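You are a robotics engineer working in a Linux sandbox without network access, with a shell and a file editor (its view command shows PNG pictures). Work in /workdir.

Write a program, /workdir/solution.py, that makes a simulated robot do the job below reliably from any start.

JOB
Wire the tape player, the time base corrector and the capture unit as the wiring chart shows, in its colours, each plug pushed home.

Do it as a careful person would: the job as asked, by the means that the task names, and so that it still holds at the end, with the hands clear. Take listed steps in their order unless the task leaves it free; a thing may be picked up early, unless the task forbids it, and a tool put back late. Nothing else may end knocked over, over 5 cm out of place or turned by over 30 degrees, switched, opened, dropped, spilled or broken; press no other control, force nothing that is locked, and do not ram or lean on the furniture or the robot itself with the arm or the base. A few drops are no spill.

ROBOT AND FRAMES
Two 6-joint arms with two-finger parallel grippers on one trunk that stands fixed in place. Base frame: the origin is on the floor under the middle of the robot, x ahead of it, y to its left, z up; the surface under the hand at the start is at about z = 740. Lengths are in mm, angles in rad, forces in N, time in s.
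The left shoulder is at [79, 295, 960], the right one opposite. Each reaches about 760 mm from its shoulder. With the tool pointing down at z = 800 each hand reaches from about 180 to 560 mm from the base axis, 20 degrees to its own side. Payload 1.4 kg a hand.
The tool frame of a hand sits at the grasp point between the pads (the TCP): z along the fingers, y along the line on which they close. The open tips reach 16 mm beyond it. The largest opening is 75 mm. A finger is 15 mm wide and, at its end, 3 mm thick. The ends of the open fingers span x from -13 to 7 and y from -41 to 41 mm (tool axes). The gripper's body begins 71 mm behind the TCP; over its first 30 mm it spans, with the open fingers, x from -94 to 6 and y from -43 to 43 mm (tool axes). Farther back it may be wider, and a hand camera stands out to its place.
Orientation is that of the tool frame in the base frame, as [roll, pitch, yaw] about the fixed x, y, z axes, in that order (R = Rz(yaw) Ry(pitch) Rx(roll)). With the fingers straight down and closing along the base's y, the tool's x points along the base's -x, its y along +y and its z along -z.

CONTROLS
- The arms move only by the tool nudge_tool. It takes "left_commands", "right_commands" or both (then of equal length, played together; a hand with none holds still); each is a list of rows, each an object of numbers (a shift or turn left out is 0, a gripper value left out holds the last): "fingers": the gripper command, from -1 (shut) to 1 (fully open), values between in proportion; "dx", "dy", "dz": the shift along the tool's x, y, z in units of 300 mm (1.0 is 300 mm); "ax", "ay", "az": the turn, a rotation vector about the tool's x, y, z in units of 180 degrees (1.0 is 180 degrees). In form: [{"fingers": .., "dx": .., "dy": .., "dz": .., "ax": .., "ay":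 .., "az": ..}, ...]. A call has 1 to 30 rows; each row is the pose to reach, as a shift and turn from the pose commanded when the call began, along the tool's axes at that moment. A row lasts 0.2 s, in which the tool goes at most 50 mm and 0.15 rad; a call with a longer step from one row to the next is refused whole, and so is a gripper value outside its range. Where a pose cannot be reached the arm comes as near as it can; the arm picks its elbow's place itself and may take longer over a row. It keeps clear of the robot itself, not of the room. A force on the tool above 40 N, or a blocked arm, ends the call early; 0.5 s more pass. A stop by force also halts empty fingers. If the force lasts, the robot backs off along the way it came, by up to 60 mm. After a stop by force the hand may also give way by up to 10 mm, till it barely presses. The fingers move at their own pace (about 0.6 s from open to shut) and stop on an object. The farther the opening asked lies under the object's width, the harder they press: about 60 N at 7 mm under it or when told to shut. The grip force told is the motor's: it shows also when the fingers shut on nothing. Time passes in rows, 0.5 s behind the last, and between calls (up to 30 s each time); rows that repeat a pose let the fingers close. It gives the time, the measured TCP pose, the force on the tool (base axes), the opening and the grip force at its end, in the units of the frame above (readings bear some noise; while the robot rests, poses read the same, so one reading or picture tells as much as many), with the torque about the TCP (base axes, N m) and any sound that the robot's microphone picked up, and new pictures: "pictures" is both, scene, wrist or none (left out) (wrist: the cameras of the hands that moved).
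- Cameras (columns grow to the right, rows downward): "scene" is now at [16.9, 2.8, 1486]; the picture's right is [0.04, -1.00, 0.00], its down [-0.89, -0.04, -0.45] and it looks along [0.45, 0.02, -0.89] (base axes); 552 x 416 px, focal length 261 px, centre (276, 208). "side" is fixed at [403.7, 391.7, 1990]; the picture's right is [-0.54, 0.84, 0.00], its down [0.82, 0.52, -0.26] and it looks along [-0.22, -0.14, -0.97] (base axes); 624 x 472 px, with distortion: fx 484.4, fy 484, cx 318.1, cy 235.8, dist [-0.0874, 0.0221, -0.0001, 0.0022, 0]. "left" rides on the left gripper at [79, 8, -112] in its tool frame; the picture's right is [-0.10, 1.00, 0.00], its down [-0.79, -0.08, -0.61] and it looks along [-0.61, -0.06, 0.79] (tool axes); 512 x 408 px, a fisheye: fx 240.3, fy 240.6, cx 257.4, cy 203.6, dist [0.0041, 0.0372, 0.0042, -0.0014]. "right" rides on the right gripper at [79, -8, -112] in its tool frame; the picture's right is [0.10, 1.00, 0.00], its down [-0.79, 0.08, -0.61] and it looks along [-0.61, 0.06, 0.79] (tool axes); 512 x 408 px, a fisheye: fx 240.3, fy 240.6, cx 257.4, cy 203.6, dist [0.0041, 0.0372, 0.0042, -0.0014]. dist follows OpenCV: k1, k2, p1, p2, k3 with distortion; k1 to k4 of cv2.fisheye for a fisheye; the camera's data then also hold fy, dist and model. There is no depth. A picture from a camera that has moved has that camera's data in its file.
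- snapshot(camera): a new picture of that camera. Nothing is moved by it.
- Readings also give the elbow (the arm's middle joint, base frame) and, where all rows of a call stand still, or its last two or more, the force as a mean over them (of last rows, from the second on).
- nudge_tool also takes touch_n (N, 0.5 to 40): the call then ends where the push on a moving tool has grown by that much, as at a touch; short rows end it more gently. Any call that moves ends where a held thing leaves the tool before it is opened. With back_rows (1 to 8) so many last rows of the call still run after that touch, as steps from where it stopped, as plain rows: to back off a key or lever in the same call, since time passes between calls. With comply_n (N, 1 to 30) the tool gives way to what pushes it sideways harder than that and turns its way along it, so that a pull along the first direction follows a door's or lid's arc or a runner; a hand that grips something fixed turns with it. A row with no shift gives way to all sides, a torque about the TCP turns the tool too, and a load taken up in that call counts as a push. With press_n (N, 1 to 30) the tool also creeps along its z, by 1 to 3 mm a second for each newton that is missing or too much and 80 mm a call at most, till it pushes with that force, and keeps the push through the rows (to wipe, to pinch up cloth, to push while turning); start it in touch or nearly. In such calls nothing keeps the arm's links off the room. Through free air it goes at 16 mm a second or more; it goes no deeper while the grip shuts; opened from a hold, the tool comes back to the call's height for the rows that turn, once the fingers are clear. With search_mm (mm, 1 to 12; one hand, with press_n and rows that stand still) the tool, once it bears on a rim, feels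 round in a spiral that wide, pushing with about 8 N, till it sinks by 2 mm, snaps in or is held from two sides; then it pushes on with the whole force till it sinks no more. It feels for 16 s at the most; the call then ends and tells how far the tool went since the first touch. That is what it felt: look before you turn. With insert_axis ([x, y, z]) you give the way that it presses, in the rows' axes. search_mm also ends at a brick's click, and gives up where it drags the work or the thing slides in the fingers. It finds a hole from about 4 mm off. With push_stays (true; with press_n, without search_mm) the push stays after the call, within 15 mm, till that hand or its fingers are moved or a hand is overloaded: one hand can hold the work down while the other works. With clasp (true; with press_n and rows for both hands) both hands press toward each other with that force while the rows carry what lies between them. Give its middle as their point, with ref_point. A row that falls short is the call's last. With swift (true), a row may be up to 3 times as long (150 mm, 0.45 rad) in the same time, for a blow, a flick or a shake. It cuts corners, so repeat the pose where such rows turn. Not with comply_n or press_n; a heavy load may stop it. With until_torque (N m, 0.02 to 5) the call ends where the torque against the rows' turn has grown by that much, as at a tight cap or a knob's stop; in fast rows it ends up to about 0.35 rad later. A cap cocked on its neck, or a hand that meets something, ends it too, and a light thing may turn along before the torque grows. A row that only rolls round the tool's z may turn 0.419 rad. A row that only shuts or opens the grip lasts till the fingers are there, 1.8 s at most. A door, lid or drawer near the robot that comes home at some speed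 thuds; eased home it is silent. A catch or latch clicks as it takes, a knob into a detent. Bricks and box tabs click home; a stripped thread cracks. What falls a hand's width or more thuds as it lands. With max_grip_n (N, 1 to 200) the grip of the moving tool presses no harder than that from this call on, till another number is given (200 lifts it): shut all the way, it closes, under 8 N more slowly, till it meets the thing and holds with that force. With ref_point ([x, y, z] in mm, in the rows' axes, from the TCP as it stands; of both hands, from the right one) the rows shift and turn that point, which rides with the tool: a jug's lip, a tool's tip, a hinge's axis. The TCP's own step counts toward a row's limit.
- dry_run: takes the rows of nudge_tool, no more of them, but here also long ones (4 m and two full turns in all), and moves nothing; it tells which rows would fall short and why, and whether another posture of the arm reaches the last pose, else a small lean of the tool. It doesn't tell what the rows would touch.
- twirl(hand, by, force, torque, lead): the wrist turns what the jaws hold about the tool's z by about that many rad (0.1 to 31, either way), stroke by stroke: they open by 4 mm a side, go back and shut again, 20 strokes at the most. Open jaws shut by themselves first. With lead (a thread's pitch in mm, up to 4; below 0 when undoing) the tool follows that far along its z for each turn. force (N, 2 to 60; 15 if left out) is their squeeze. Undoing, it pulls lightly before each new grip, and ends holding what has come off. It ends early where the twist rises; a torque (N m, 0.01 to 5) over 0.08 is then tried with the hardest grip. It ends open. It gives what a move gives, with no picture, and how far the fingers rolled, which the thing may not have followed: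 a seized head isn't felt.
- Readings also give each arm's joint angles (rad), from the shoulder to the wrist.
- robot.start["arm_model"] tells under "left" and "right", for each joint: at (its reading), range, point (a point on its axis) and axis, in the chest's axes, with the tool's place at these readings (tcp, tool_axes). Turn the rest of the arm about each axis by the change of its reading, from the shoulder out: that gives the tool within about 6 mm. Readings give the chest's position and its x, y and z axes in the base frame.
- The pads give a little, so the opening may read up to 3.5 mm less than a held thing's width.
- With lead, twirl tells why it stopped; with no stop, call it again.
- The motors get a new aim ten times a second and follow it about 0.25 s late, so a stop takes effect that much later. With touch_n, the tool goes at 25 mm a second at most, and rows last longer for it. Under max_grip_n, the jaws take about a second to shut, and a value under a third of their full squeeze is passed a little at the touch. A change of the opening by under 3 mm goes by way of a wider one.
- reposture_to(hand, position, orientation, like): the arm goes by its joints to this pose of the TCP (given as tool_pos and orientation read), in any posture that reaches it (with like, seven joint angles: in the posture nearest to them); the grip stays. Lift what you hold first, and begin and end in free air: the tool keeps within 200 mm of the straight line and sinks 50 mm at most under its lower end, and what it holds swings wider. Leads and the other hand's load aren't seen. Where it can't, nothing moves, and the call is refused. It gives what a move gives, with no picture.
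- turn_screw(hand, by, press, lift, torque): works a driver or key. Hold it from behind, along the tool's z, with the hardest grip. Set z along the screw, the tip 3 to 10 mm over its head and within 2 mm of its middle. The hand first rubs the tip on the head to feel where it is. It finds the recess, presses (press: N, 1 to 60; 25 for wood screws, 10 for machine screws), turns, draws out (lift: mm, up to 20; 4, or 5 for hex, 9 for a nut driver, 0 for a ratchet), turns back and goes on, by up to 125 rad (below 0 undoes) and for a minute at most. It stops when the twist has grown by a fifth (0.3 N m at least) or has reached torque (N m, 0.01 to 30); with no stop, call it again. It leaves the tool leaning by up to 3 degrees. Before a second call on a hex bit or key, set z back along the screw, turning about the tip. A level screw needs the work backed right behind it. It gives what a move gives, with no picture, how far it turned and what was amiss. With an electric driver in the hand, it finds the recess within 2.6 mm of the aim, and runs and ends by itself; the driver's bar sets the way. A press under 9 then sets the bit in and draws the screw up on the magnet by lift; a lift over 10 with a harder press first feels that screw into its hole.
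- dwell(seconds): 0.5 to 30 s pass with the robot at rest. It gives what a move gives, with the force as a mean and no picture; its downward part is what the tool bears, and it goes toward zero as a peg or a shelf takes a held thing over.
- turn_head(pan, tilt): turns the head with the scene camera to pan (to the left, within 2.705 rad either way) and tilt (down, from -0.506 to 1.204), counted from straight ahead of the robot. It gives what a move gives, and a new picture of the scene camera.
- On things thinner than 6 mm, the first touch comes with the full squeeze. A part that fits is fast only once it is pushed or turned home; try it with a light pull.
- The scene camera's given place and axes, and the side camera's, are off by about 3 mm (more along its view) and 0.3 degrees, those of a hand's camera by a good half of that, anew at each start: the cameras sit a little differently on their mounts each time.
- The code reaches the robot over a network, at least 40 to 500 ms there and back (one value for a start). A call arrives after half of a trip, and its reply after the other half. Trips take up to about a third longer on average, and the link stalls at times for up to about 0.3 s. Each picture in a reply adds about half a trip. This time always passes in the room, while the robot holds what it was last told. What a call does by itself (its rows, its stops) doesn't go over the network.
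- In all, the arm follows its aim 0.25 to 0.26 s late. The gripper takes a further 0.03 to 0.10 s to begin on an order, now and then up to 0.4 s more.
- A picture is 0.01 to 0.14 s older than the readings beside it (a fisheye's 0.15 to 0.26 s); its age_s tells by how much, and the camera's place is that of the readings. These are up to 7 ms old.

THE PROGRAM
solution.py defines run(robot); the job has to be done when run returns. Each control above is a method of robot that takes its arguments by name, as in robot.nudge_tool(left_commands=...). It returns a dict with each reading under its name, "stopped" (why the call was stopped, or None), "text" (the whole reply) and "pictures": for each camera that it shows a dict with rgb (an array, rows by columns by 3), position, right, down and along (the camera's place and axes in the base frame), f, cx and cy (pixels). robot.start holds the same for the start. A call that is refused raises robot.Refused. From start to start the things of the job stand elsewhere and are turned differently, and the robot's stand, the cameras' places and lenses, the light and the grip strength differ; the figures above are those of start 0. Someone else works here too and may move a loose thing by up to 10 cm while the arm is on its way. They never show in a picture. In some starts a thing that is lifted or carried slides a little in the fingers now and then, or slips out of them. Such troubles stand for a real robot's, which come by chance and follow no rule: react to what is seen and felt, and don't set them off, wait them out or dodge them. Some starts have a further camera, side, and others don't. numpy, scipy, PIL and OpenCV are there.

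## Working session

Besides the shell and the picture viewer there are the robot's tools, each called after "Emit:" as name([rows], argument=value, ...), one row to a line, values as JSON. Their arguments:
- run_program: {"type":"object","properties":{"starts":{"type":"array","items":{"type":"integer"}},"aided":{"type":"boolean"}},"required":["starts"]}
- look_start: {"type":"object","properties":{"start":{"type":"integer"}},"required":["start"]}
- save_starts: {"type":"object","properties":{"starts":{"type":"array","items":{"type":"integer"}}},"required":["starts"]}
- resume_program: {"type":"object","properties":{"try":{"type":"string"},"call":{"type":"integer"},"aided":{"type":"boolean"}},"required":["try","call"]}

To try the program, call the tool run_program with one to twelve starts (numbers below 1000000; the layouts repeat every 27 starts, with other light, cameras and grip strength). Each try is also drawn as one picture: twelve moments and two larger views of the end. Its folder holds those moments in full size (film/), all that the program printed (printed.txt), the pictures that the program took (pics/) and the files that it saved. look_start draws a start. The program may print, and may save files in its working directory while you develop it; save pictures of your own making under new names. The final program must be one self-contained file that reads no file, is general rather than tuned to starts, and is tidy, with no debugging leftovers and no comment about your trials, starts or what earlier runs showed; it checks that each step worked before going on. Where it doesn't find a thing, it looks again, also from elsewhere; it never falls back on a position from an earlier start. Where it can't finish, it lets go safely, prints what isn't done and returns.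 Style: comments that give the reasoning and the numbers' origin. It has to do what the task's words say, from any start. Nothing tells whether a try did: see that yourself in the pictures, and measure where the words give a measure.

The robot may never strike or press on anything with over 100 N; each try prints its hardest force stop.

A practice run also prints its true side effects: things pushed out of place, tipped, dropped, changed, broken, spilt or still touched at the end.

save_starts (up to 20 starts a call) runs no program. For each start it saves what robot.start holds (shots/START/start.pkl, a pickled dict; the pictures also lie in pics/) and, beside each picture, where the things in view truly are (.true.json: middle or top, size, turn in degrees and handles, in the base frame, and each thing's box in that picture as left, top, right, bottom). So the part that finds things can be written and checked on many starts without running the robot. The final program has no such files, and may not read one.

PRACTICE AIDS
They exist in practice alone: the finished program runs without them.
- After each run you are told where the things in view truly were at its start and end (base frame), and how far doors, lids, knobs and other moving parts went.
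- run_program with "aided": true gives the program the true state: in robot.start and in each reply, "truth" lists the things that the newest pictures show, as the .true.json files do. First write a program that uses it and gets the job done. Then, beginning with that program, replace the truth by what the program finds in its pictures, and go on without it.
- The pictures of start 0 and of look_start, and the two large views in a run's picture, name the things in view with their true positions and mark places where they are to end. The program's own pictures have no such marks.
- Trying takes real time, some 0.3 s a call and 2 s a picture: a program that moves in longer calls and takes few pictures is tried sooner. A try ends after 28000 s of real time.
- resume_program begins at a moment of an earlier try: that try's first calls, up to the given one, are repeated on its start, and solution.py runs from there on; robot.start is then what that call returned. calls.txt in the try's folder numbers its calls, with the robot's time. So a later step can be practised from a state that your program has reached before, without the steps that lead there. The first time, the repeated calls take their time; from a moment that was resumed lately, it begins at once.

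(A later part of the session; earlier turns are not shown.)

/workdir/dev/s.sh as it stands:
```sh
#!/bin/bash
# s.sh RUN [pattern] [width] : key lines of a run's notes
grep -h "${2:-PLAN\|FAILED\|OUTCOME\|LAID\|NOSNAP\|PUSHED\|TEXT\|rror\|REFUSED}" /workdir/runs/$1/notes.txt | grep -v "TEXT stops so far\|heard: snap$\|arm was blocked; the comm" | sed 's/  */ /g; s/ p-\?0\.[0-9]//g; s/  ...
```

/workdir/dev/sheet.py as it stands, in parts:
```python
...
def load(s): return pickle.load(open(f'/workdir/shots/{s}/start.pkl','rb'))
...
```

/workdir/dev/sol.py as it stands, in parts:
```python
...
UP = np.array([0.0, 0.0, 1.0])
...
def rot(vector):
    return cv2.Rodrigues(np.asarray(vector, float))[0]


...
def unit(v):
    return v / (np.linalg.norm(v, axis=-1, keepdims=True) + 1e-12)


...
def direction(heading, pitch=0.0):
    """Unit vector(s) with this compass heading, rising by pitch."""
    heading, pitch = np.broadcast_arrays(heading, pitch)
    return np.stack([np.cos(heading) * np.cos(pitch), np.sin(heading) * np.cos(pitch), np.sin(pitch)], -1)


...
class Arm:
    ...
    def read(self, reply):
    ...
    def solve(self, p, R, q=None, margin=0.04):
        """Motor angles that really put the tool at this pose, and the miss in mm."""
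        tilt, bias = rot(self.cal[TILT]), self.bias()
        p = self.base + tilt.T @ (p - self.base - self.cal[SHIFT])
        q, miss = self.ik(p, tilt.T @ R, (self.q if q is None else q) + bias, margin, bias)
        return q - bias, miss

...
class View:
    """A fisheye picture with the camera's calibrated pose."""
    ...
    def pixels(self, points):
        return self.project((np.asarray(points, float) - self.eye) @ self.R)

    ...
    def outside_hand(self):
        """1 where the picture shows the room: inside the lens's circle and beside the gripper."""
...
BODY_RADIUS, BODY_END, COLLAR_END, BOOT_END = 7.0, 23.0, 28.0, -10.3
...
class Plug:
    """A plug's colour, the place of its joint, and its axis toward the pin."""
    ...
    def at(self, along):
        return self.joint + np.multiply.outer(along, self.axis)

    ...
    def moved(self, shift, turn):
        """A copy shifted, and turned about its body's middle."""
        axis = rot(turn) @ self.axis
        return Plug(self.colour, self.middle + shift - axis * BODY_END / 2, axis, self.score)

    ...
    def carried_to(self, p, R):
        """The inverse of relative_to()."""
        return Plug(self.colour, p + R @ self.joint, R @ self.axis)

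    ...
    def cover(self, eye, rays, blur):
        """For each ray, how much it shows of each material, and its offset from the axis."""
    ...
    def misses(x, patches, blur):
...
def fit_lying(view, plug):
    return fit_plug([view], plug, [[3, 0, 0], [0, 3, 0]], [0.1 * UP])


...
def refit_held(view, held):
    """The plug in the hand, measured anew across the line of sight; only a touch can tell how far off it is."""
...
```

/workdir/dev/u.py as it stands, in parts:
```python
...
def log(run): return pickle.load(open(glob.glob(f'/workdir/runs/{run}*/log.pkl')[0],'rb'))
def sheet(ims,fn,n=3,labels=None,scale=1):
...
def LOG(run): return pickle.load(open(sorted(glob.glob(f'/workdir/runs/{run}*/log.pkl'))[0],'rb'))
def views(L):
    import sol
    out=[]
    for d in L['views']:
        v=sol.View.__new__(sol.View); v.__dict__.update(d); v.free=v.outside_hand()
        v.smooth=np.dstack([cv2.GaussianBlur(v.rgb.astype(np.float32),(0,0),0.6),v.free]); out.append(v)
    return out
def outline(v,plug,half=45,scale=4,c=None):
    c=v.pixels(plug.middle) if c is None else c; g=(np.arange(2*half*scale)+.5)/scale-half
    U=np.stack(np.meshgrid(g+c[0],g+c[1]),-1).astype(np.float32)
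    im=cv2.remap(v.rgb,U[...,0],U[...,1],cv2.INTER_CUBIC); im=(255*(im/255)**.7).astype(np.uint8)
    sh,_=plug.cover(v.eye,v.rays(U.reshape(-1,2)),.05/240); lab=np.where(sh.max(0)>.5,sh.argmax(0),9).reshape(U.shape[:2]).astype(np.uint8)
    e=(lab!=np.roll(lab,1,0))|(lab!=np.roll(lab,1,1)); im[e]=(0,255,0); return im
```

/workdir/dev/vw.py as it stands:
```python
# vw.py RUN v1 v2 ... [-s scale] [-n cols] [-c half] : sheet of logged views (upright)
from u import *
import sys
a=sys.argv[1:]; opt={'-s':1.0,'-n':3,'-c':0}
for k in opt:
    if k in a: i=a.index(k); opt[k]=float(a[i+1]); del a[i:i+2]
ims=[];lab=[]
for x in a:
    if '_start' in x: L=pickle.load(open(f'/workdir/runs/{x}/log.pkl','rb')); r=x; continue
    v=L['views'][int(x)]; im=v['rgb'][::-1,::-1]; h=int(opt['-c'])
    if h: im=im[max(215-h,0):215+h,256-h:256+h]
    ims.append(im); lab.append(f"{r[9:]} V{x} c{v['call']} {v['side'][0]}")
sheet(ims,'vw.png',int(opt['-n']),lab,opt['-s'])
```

```bash
cd /workdir/dev; cat > a10.py <<'E'
from u import *
import re,sys
rows=[]
num=lambda s:[float(x) for x in re.findall(r'-?\d+\.?\d*',s)]
for d in sorted(glob.glob(f'/workdir/runs/{sys.argv[1]}_*')):
    N=open(d+'/notes.txt').read().splitlines(); st=int(d.split('start')[1]); cur=None
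    for l in N:
        if '] low <' in l: z=num(l.split('<')[1])[2]; col=l.split('<')[1].split()[0]
        if '] down' in l: dz=num(l.split('down')[1])
        if '] HELD' in l: h=num(l.split('HELD')[1]); cur=dict(st=st,call=num(l)[0],z=z,dz=dz,h=h,col=col,n=0,ends=[])
        if cur and '] LAND' in l: cur['n']+=1
        if cur and ('] HOME' in l or '] NOSNAP' in l): cur['ends'].append(num(l.split('panel')[1])[:2])
        if cur and '] OUTCOME' in l: cur['o']=l.split()[-1]; cur['so']=l.split()[-2]; rows.append(cur); cur=None
import collections
print(collections.Counter((r['o'],r['n']) for r in rows).most_common())
H=[r for r in rows if r['o']=='home']; z=np.array([r['z']-747 for r in H]); e=np.array([r['ends'][-1][1]+(9 if r['col']=='yellow' else 28.5) for r in H]); p=np.array([r['ends'][-1][0] for r in H])
ok=(abs(z)<8)&(abs(e)<12); print('end err mean/sd',e[ok].mean(),e[ok].std(),'fit',np.polyfit(z[ok],e[ok],1),'resid',(e-np.polyval(np.polyfit(z[ok],e[ok],1),z))[ok].std(),'z sd',z[ok].std(), np.percentile(e,[0,5,50,95,100]))
for r in rows:
    if r['o']!='home' or r['n']>1: print(r['st'],int(r['call']),r['col'][0],r['so'],r['o'],'z',r['z'],'dz',r['dz'][2],'held',np.round(r['h'][6:9],0),' '.join('%.0f/%.0f'%tuple(x) for x in r['ends']))
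E
python a10.py 016
```

```text
[(('home', 1), 81), (('missed', 6), 17), (('partly', 3), 4), (('home', 3), 2), (('partly', 6), 2), (('partly', 1), 2), (('home', 5), 1), (('partly', 2), 1), (('lost', 1), 1), (('partly', 5), 1), (('partly', 4), 1), (('home', 2), 1)]
end err mean/sd -2.4282352941176466 2.2301997676128047 fit [ 0.88 -1.39] resid 1.491787402651995 z sd 1.878804007412666 [-8.7  -6.02 -2.5   1.1   2.9 ]
0 279 w 7 home z 745.8 dz 0.28 held [7. 0. 8.] -2/-6 -1/-6 -6/-33
0 398 w 0 missed z 748.8 dz -1.41 held [ 5. -0.  6.] -1/-2 -1/-1 -1/-11 -2/-1 -2/-1 -1/-1
10 235 r 1 missed z 746.5 dz -1.14 held [5. 0. 8.] 1/1 0/0 0/0 -0/-0 0/-0 -0/-0
10 354 r 1 missed z 748.5 dz 0.03 held [6. 0. 7.] -1/-1 -0/-1 -1/-0 -0/-1 -0/-1 -0/-1
10 463 r 1 partly z 747.6 dz -0.74 held [5. 1. 6.] -0/-1 -0/-0 -0/-12
10 532 r 1 partly z 747.9 dz 0.73 held [9. 2. 5.] 1/1 0/1 1/-16
11 121 y 6 missed z 746.4 dz 2.34 held [ 8.  2. 10.] -16/-17 -19/-20 -25/-25 -26/-27 -27/-26 -27/-27
11 331 r 1 missed z 746.4 dz 0.08 held [ 7. -1.  8.] -2/-1 -1/-1 -1/-2 -0/-1 -2/-2 -2/-11
11 452 r 1 missed z 746.9 dz -1.13 held [ 7. -1.  8.] -1/0 -1/-1 -1/-1 -1/-0 -0/-0 -0/-0
11 563 r 1 missed z 745.7 dz -0.38 held [ 8. -1.  7.] -1/-1 -2/-1 -2/-2 -1/-1 -1/-1 -2/-11
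11 680 r 1 missed z 745.6 dz -0.51 held [ 8. -1.  6.] -1/-1 -1/-2 -1/-1 -1/-1 -0/-1 -2/-10
11 796 r 1 home z 746.1 dz 0.3 held [ 9. -1.  6.] 0/-1 -1/-10 -0/-0 -1/-12 -0/-29
2 213 r 1 missed z 745.4 dz 0.87 held [8. 0. 9.] -1/-1 -1/-1 -1/-1 -1/-1 -2/-1 -1/-0
3 572 y 6 partly z 749.6 dz 0.3 held [8. 2. 7.] -2/-1 -2/-2 -2/-8
3 724 w 7 partly z 745.5 dz 2.34 held [16.  1. 12.] -0/0 0/-19
3 1280 y 4 missed z 744.5 dz 0.73 held [10.  1. 10.] -5/-7 -5/-7 -5/-7 -4/-7 -5/-7 -5/-8
3 1679 y 3 missed z 739.9 dz 1.51 held [ 9. -1.  7.] -6/-10 -8/-10 -8/-10 -6/-10 -8/-10 -8/-10
4 143 y 6 missed z 745.7 dz 0.3 held [8. 1. 7.] -2/-8 -3/-8 -4/-7 -3/-4 -4/-5 -3/-3
4 438 w 7 missed z 749.1 dz 0.28 held [8. 1. 6.] -2/-3 -2/-3 -3/-3 -2/-3 -2/-4 -2/-3
4 553 w 7 missed z 749.4 dz 0.21 held [8. 1. 6.] -2/-3 -3/-3 -2/-3 -2/-4 -2/-3 -2/-3
4 663 w 7 lost z 756.5 dz -0.45 held [8. 1. 8.] 
4 754 w 7 missed z 752.5 dz -1.54 held [6. 0. 7.] 1/1 1/1 1/1 -0/-1 0/0 -1/-1
4 867 w 7 missed z 751.3 dz -1.68 held [6. 1. 7.] -1/-0 -0/-0 -1/-1 -0/-1 -1/-1 -2/-2
4 979 w 7 partly z 754.5 dz -0.64 held [6. 0. 8.] -1/-1 -1/-2 -2/-3 -2/-4 -3/-5 7/-42
6 171 r 1 home z 748.8 dz -1.77 held [7. 1. 7.] 2/4 3/3 2/-27
7 374 r 8 missed z 748.5 dz -0.52 held [7. 2. 6.] -1/-1 -1/-1 -1/-1 -1/-1 -0/-1 -2/-1
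7 573 w 0 partly z 740.8 dz 2.78 held [8. 0. 8.] -7/-10 -8/-10 -8/-10 -6/-10 -8/-33
7 804 y 4 partly z 754.4 dz 0.73 held [ 7. -0.  6.] -6/-6 -11/-14 -12/-14 -4/-16
7 1011 y 4 partly z 747.7 dz -0.12 held [6. 1. 5.] -6/-9 -7/-8 -6/-12
8 59 y 3 home z 740.6 dz 3.88 held [ 7.  0. 11.] -8/-11 -8/-18
8 323 r 1 partly z 747.5 dz 0.79 held [7. 0. 8.] 1/-18
8 434 w 7 partly z 747.0 dz 1.0 held [6. 1. 7.] -1/-19
9 212 r 1 partly z 745.4 dz 0.36 held [ 7. -1.  8.] -1/-1 -0/-1 -1/-1 -1/-1 -2/-1 -2/-12
```

```bash
cd /workdir/dev; cat > a11.py <<'E'
from u import *
from sol import *
import sys
def mk(d): return Plug(d['colour'],d['joint'],d['axis'])
ims=[];lab=[]
for a in sys.argv[2:]:
    st,call=map(int,a.split(':')); L=pickle.load(open(f'/workdir/runs/{sys.argv[1]}_start{st}/log.pkl','rb')); V=views(L)
    i,prior,held=min(L['held'],key=lambda h:abs(V[h[0]].call-call)); H=mk(held)
    for j in (i-1,i,i+1,i+3):
        v=V[j]
        if j<i: pl=H.carried_to(V[i].tcp,V[i].tool)
        else: pl=refit_held(v,H).carried_to(v.tcp,v.tool)
        ims.append(outline(v,pl,40,3,v.pixels(pl.at(22)))[::-1,::-1]); lab.append(f'{st}:{call} {j}')
sheet(ims,'a11.png',4 if len(ims)<=12 else 8,lab,1 if len(ims)<=12 else .8)
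E
python a11.py 016 10:235 11:331 4:438 2:213 7:374 0:398 9:212 8:323
```

```text
bash:  4602 Killed                     python a11.py 016 10:235 11:331 4:438 2:213 7:374 0:398 9:212 8:323
```

View /workdir/dev/v/a11.png

```text
The path /workdir/dev/v/a11.png does not exist. Please provide a valid path.
```

```bash
cd /workdir/dev; df -h /workdir | tail -1; du -sh ../runs; free -g | head -2; python - <<'E'
s=open('u.py').read()
a=s.index('def views(L)'); b=s.index('def outline(')
s=s[:a]+'''class views:
    def __init__(s,L): s.L=L['views']
    def __len__(s): return len(s.L)
    def __getitem__(s,i):
        import sol
        v=sol.View.__new__(sol.View); v.__dict__.update(s.L[i]); v.free=v.outside_hand()
        v.smooth=np.dstack([cv2.GaussianBlur(v.rgb.astype(np.float32),(0,0),0.6),v.free]); return v
'''+s[b:]
open('u.py','w').write(s)
E
sed -i "s/abs(V\[h\[0\]\].call-call)/abs(L['views'][h[0]]['call']-call)/" a11.py; python a11.py 016 10:235 11:331 4:438 2:213 7:374 0:398 9:212 8:323
```

```text
/dev/vda        252G  5.8G   76G   8% /
4.2G	../runs
               total        used        free      shared  buff/cache   available
Mem:               3           0           3           0           0           3
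```

View /workdir/dev/v/a11.png

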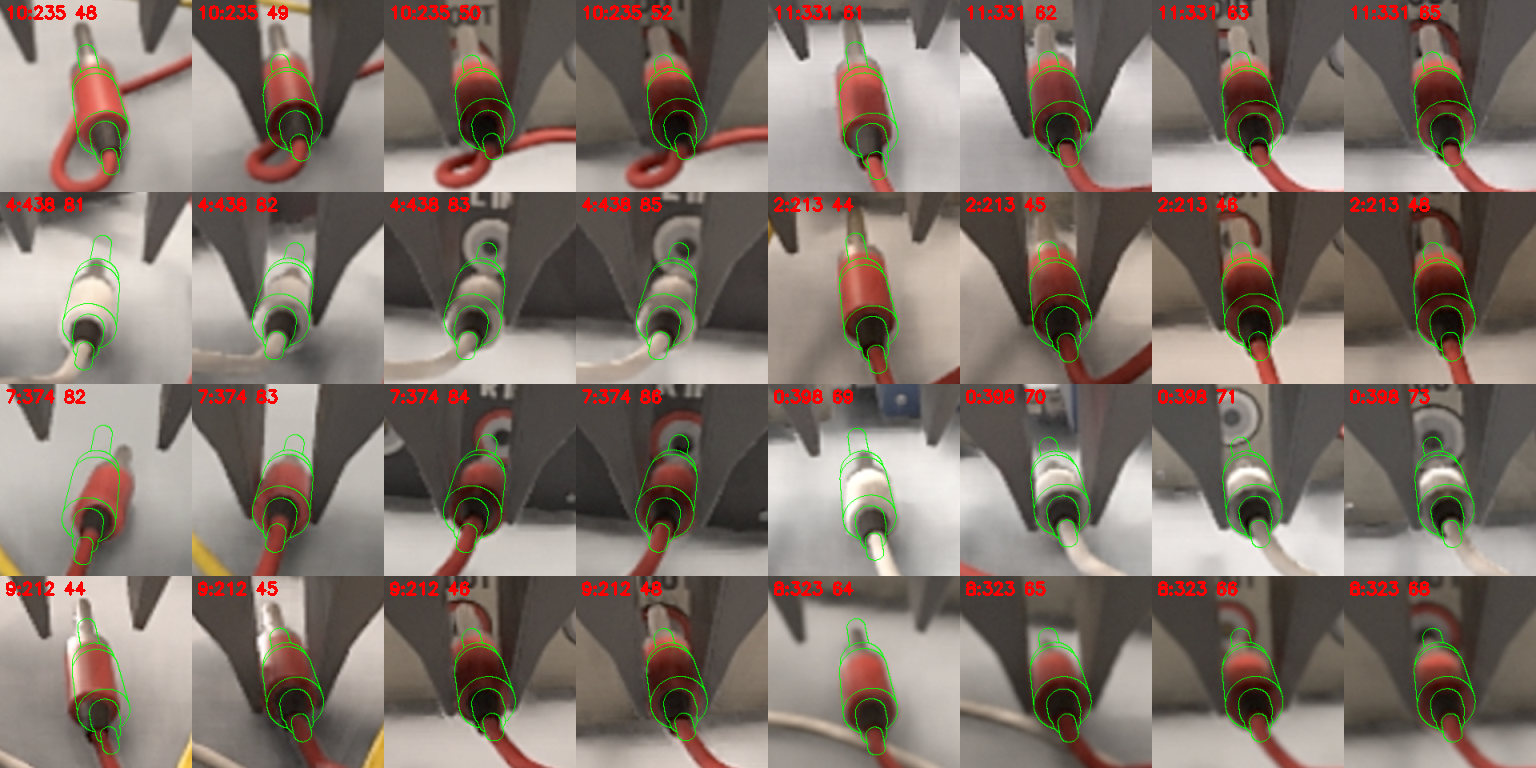

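```bash
cd /workdir/dev; cat > ex.py <<'E'
# ex.py RUN : extract every direct pick's views and outcome to a small file
from u import *
import re,sys
num=lambda s:[float(x) for x in re.findall(r'-?\d+\.?\d*',s)]
out=[]
for d in sorted(glob.glob(f'/workdir/runs/{sys.argv[1]}_*')):
    L=pickle.load(open(d+'/log.pkl','rb')); st=int(d.split('start')[1]); cur=None; k=0
    for l in L['notes']:
        if '] low <' in l: low=num(l.split('<')[1])
        if '] HELD' in l:
            i,prior,held=L['held'][k]; k+=1
            cur=dict(st=st,call=int(num(l)[0]),low=low,held=held,prior=prior,ends=[],views=L['views'][i-2:i+4],i=i)
        if cur and ('] HOME' in l or '] NOSNAP' in l): cur['ends'].append(num(l.split('panel')[1])[:2])
        if cur and '] OUTCOME' in l: cur['o']=l.split()[-1]; cur['so']=l.split()[-2]; out.append(cur); cur=None
    del L
pickle.dump(out,open(f'picks{sys.argv[1]}.pkl','wb')); print(len(out))
E
python ex.py 016; cat > p1.py <<'E'
from u import *
from sol import *
P=pickle.load(open('picks016.pkl','rb'))
def mk(d): return Plug(d['colour'],d['joint'],d['axis'])
def cost(trial,patch,blur=1.0):
    view,rays,rgb,ground,weight=patch
    shown, across = trial.cover(view.eye, rays, blur / view.focal[0])
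    side = np.clip(across / BODY_RADIUS, -1, 1)
    plastic = shown[0] + 0.72 * shown[2] + shown[3]
    shading = [shown[0], shown[2], shown[3] * side, shown[3] * side ** 2, shown[4] * side]
    basis = np.vstack([plastic, shown[[1, 4, 5]], (1 - shown.sum(0)) * ground, shading]).T
    ridge = np.diag([1e-3] * (basis.shape[1] - 5) + [0.1 * len(rays)] * 2 + [0.01 * len(rays)] * 3)
    c = np.linalg.solve(basis.T @ basis + ridge, basis.T @ rgb)
    return ((basis@c-rgb)**2).sum()+((np.sqrt(ridge)@c)**2).sum()
def pitched(pl,a): return Plug(pl.colour,pl.joint,rot(unit(np.cross(pl.axis,UP))*a)@pl.axis)
def scan(v,pl):
    patch=v.patch(pitched(pl,.25),5); A=np.radians(np.arange(-14,23,2)); side=unit(np.cross(pl.axis,UP)); lift=unit(np.cross(pl.joint-v.eye,side))
    C=np.array([[cost(pitched(pl,a).moved(d*lift,0*UP),patch) for d in (-2,-1,0,1,2)] for a in A]).min(1)
    return np.degrees(A[C.argmin()])
res=[]
for p in P:
    V=views(p); H=mk(p['held']); o=[]
    low=Plug(H.colour,p['low'][:3],direction(np.radians(p['low'][3])))
    for j in (0,1): o.append(scan(V[j],fit_lying(V[j],low)))
    for j in (2,3,4):
        if j<len(V): v=V[j]; o.append(scan(v,refit_held(v,H).carried_to(v.tcp,v.tool)))
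    res.append((p['o']=='home' and len(p['ends'])==1,H.colour,p['st'],p['call'],o))
for good in (True,False):
    for col in ('yellow','red','white'):
        R=[r for r in res if r[0]==good and r[1]==col]; print(good,col,' '.join(f"{r[2]}:{r[3]}"*(not good)+'['+','.join('%d'%round(x) for x in r[4])+']' for r in R))
E
time python p1.py
```

```text
114
True yellow [0,2,2,12,2] [0,2,6,0,6] [2,6,10,16,4] [0,2,6,2,2] [-2,0,2,-4,22] [0,2,2,12,4] [2,2,0,10,0] [0,2,2,16,2] [0,2,10,18,16] [0,2,6,-2,6] [2,2,6,18,18] [2,2,10,14,22] [0,2,2,6,10] [0,2,-2,22,-2] [0,2,4,18,22] [2,2,6,14,-2] [0,4,4,12,4] [0,2,4,-2,4] [0,4,4,8,4] [2,2,2,22,22] [0,0,2,18,2] [0,4,-12,4,-2] [2,2,4,-2,-2] [0,2,2,-2,-4] [-2,4,2,2,2] [0,4,4,4,8] [-6,0,0,0,0] [8,10,2,2,2] [0,2,2,2,-2] [0,2,2,-2,4] [0,2,22,2,2] [0,2,4,6,4] [0,0,4,2,0] [0,2,2,8,14] [0,0,2,8,-2] [0,2,6,10,8] [2,4,2,4,4] [-6,-4,-4,-4,-4] [0,2,2,-4,-4] [2,2,2,-2,-4] [2,2,4,2,2] [-2,2,-14,2,2] [0,2,2,-2,-4] [0,2,2,12,2] [0,4,6,14,8] [0,2,2,14,2] [-2,2,10,12,0] [0,2,14,2,10]
True red [2,4,0,10,10] [0,2,2,12,4] [0,0,8,-2,-4] [0,2,10,10,14] [0,0,0,4,4] [2,2,2,12,14] [0,0,20,8,8] [0,0,2,4,4] [2,4,10,2,4] [2,2,8,10,8] [0,2,2,-4,-2] [2,2,14,20,18] [0,0,-4,-4,-4] [0,0,-2,2,2] [0,2,0,4,10] [0,2,2,4,4] [0,0,0,6,12]
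True white [0,22,-2,-6,-6] [0,0,12,-6,6] [0,-2,22,-4,-6] [2,8,-6,-2,-4] [2,10,-14,-6,-6] [0,0,18,0,-6] [0,0,-14,-6,-6] [0,0,22,22,-6] [0,10,20,-4,-4] [-8,8,22,-4,-4] [0,0,0,-6,-6] [0,0,-14,-6,2] [0,2,22,2,2] [-2,10,20,-4,-4] [0,0,0,0,2] [0,0,14,-6,-6]
False yellow 11:121[2,2,8,20,-4] 3:572[-6,-6,-10,-10,-10] 3:1280[2,2,16,22,22] 3:1679[18,18,14,16,22] 4:143[0,2,2,14,-2] 7:804[-12,0,4,-12,0] 7:1011[-10,-2,-8,-8,-14] 8:59[2,6,10,16,16]
False red 10:235[8,8,10,0,0] 10:354[-4,-6,-2,22,0] 10:463[-4,-4,0,0,-2] 10:532[-4,-4,-2,8,22] 11:331[10,14,6,2,2] 11:452[8,12,8,4,4] 11:563[8,10,6,4,4] 11:680[8,12,6,4,4] 11:796[10,12,6,6,4] 2:213[10,14,6,2,2] 6:171[0,0,2,4,4] 7:374[-6,-4,-4,10,14] 8:323[-4,0,2,2,2] 9:212[6,8,4,4,4]
False white 0:279[0,8,22,-2,-2] 0:398[-8,20,2,-12,-10] 3:724[-2,22,8,-8,-8] 4:438[-8,-4,4,-2,-4] 4:553[-8,22,-2,-8,-4] 4:663[-8,20,-2,-8,-6] 4:754[-10,20,-10,-4,-6] 4:867[-10,18,-10,-12,-4] 4:979[-6,18,-6,-10,-8] 7:573[2,10,22,2,8] 8:434[-4,-4,14,-4,-2]
real	1m33.861s
user	1m33.114s
sys	0m0.362s
```

```bash
cd /workdir/dev
./s.sh 016_start6 | head -32 | cut -c1-125; echo; ./s.sh 016_start2 | head -40 | cut -c1-125 | grep -v NOSNAP
```

```text
[8 22s] PLAN 5 <Y [442 216] h103 s0.87> [91 92] left [-25 35 0] 11.50 <Y [468 -16.7] h0.4> 0.00
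[20 50s] LAID <Y [470 -16.7 749] h0.3> 12.50
[28 71s] PLAN 5 <Y [473 -10] h7.1 s0.95> [327 50] right [0 35 0] 7.50
[56 123s] OUTCOME 5 home
[64 143s] PLAN 3 <Y [450 59.1] h78.6 s0.93> [248 82] left [-12 35 0] 7.50
[91 194s] OUTCOME 3 home
[98 211s] PLAN 4 <Y [403 -316] h-98.0 s0.87> [646 135] right [0 35 0] 7.50
[108 238s] TEXT heard: thud
[122 259s] OUTCOME 4 home
[128 272s] PLAN 6 <Y [374 -176] h-76.3 s0.84> [506 159] right [0 35 0] 7.50
[151 317s] OUTCOME 6 home
[156 327s] PLAN 1 <R [439 -144] h-89.1 s0.92> [474 95] left [6 35 0] 7.50
[189 393s] NOSNAP panel 2.3 end 3.7 [1.18 3.33 -3.06]
[207 424s] NOSNAP panel 2.6 end 3.3 [2.74 3.07 -4.54]
[222 450s] OUTCOME 1 home
[228 465s] PLAN 8 <R [324 85.3] h-126 s0.91> [242 217] left [0 35 0] 11.50 <R [375 -159] h0.1> 0.00
[241 504s] LAID <R [376 -158 746] h0.5> 12.40
[248 523s] PLAN 8 <R [373 -143] h-40.6 s0.90> [469 153] right [0 35 0] 7.50
[279 579s] OUTCOME 8 home
[300 636s] PLAN 7 <W [500 169] h-119 s0.76> [159 40] left [20 15 28] 44.00 <W [374 -19.6] h0.1> 0.05
[304 653s] PICK FAILED gone
[323 705s] PLAN 7 <W [638 392] h24.3 s0.74> [-79 -115] left [-25 35 0] 11.50 <W [374 -159] h0.1> 0.00
[327 722s] PICK FAILED gone
[345 769s] PLAN 7 <W [501 169] h-122 s0.74> [158 39] left [-12 -8 0] 44.00 <W [374 120] h45.1> 0.00
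[349 789s] PICK FAILED gone
[368 843s] PLAN 7 <W [504 -93.3] h-73.8 s0.72> [422 27] left [-20 35 28] -12.00 <W [405 -159] h0.1> 0.00
[375 870s] PICK FAILED gone
[398 937s] PLAN 7 <W [506 59.7] h-89.2 s0.75> [270 28] left [0 -8 15] 11.50 <W [375 -99.4] h45.1> 0.00
[402 955s] PICK FAILED gone
[421 1008s] PLAN 7 <W [505 -208] h-73.9 s0.71> [537 26] left [-20 35 28] -12.00 <W [405 -159] h0.1> 0.00
[425 1031s] PICK FAILED failed
[446 1094s] PLAN 7 <W [506 70.8] h-77.6 s0.72> [258 26] left [160 -8 -28] -12.00 <W [375 -19.5] h25.1> 0.04

[8 24s] PLAN 5 <Y [431 304] h63.3 s0.90> [8 40] left [0 35 -15] 11.50 <Y [319 -17.4] h-64.5> 0.00
[20 57s] LAID <Y [318 -16.7 748 ] h-64.7> 12.00
[28 78s] PLAN 5 <Y [319 -13.7] h-65.3 s0.89> [346 156] left [0 35 0] 7.50
[55 143s] OUTCOME 5 home
[60 154s] PLAN 3 <Y [371 261] h65.7 s0.92> [50 103] left [0 35 0] 7.50
[85 205s] OUTCOME 3 home
[92 223s] PLAN 4 <Y [403 -325] h-102 s0.92> [658 81] right [0 35 0] 7.50
[119 282s] OUTCOME 4 home
[125 296s] PLAN 6 <Y [336 -275] h-92.2 s0.94> [608 146] right [6 35 0] 7.50
[152 353s] OUTCOME 6 home
[157 363s] PLAN 1 <R [427 -216] h-96.3 s0.93> [549 55] left [0 35 28] 11.50 <R [374 241] h0.2> 0.00
[179 413s] PICK FAILED failed
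[183 427s] PLAN 1 <R [427 -216] h-89.2 s0.92> [549 53] right [12 35 0] -12.00 <R [395 141] h0.2> 0.00
[197 462s] LAID <R [396 141 749] h0.2> 4.40
[204 482s] PLAN 1 <R [390 118] h28.8 s0.92> [197 80] left [0 35 0] 7.50
[308 685s] OUTCOME 1 missed
[313 694s] TEXT heard: thud, thud
[357 819s] PLAN 7 <W [240 296] h8.5 s0.84> [23 228] left [0 -8 0] 11.50 <W [350 -139] h65.1> 0.00
[364 837s] TEXT heard: thud, thud
[367 843s] LAID <W [351 -140 748] h65.4> 12.60
[370 849s] TEXT heard: thud
[391 913s] PLAN 7 <W [449 5.6] h-95.0 s0.72> [327 32] right [180 35 -15] 44.00 <W [375 -119] h-64.9> 0.00
[394 926s] PICK FAILED gone
[415 987s] PLAN 7 <W [447 6.3] h-82.6 s0.73> [327 31] right [20 15 28] 44.00 <W [375 -159] h0.1> 0.01
[422 1007s] PICK FAILED gone
[443 1067s] PLAN 7 <W [453 68.6] h-84.8 s0.72> [264 26] left [0 35 15] -12.00 <W [350 80.5] h0.1> 0.00
[453 1095s] PICK FAILED gone
[472 1146s] PLAN 7 <W [578 383] h25.4 s0.75> [-67 -108] left [-25 35 0] 44.00 <W [350 -139] h0.1> 0.00
[476 1163s] PICK FAILED gone
[494 1208s] PLAN 7 <W [549 403] h-29.2 s0.73> [-76 -79] left [25 15 0] 11.50 <W [350 -99.7] h-24.9> 0.00
[498 1226s] PICK FAILED gone
[516 1272s] PLAN 7 <W [548 431] h3.9 s0.72> [-110 -79] left [0 15 15] -12.00 <W [350 -119] h0.0> 0.00
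[519 1288s] PICK FAILED gone
[537 1336s] PLAN 7 <W [449 -90.7] h-76.3 s0.74> [423 28] left [-20 35 28] -12.00 <W [350 -159] h0.0> 0.00
```

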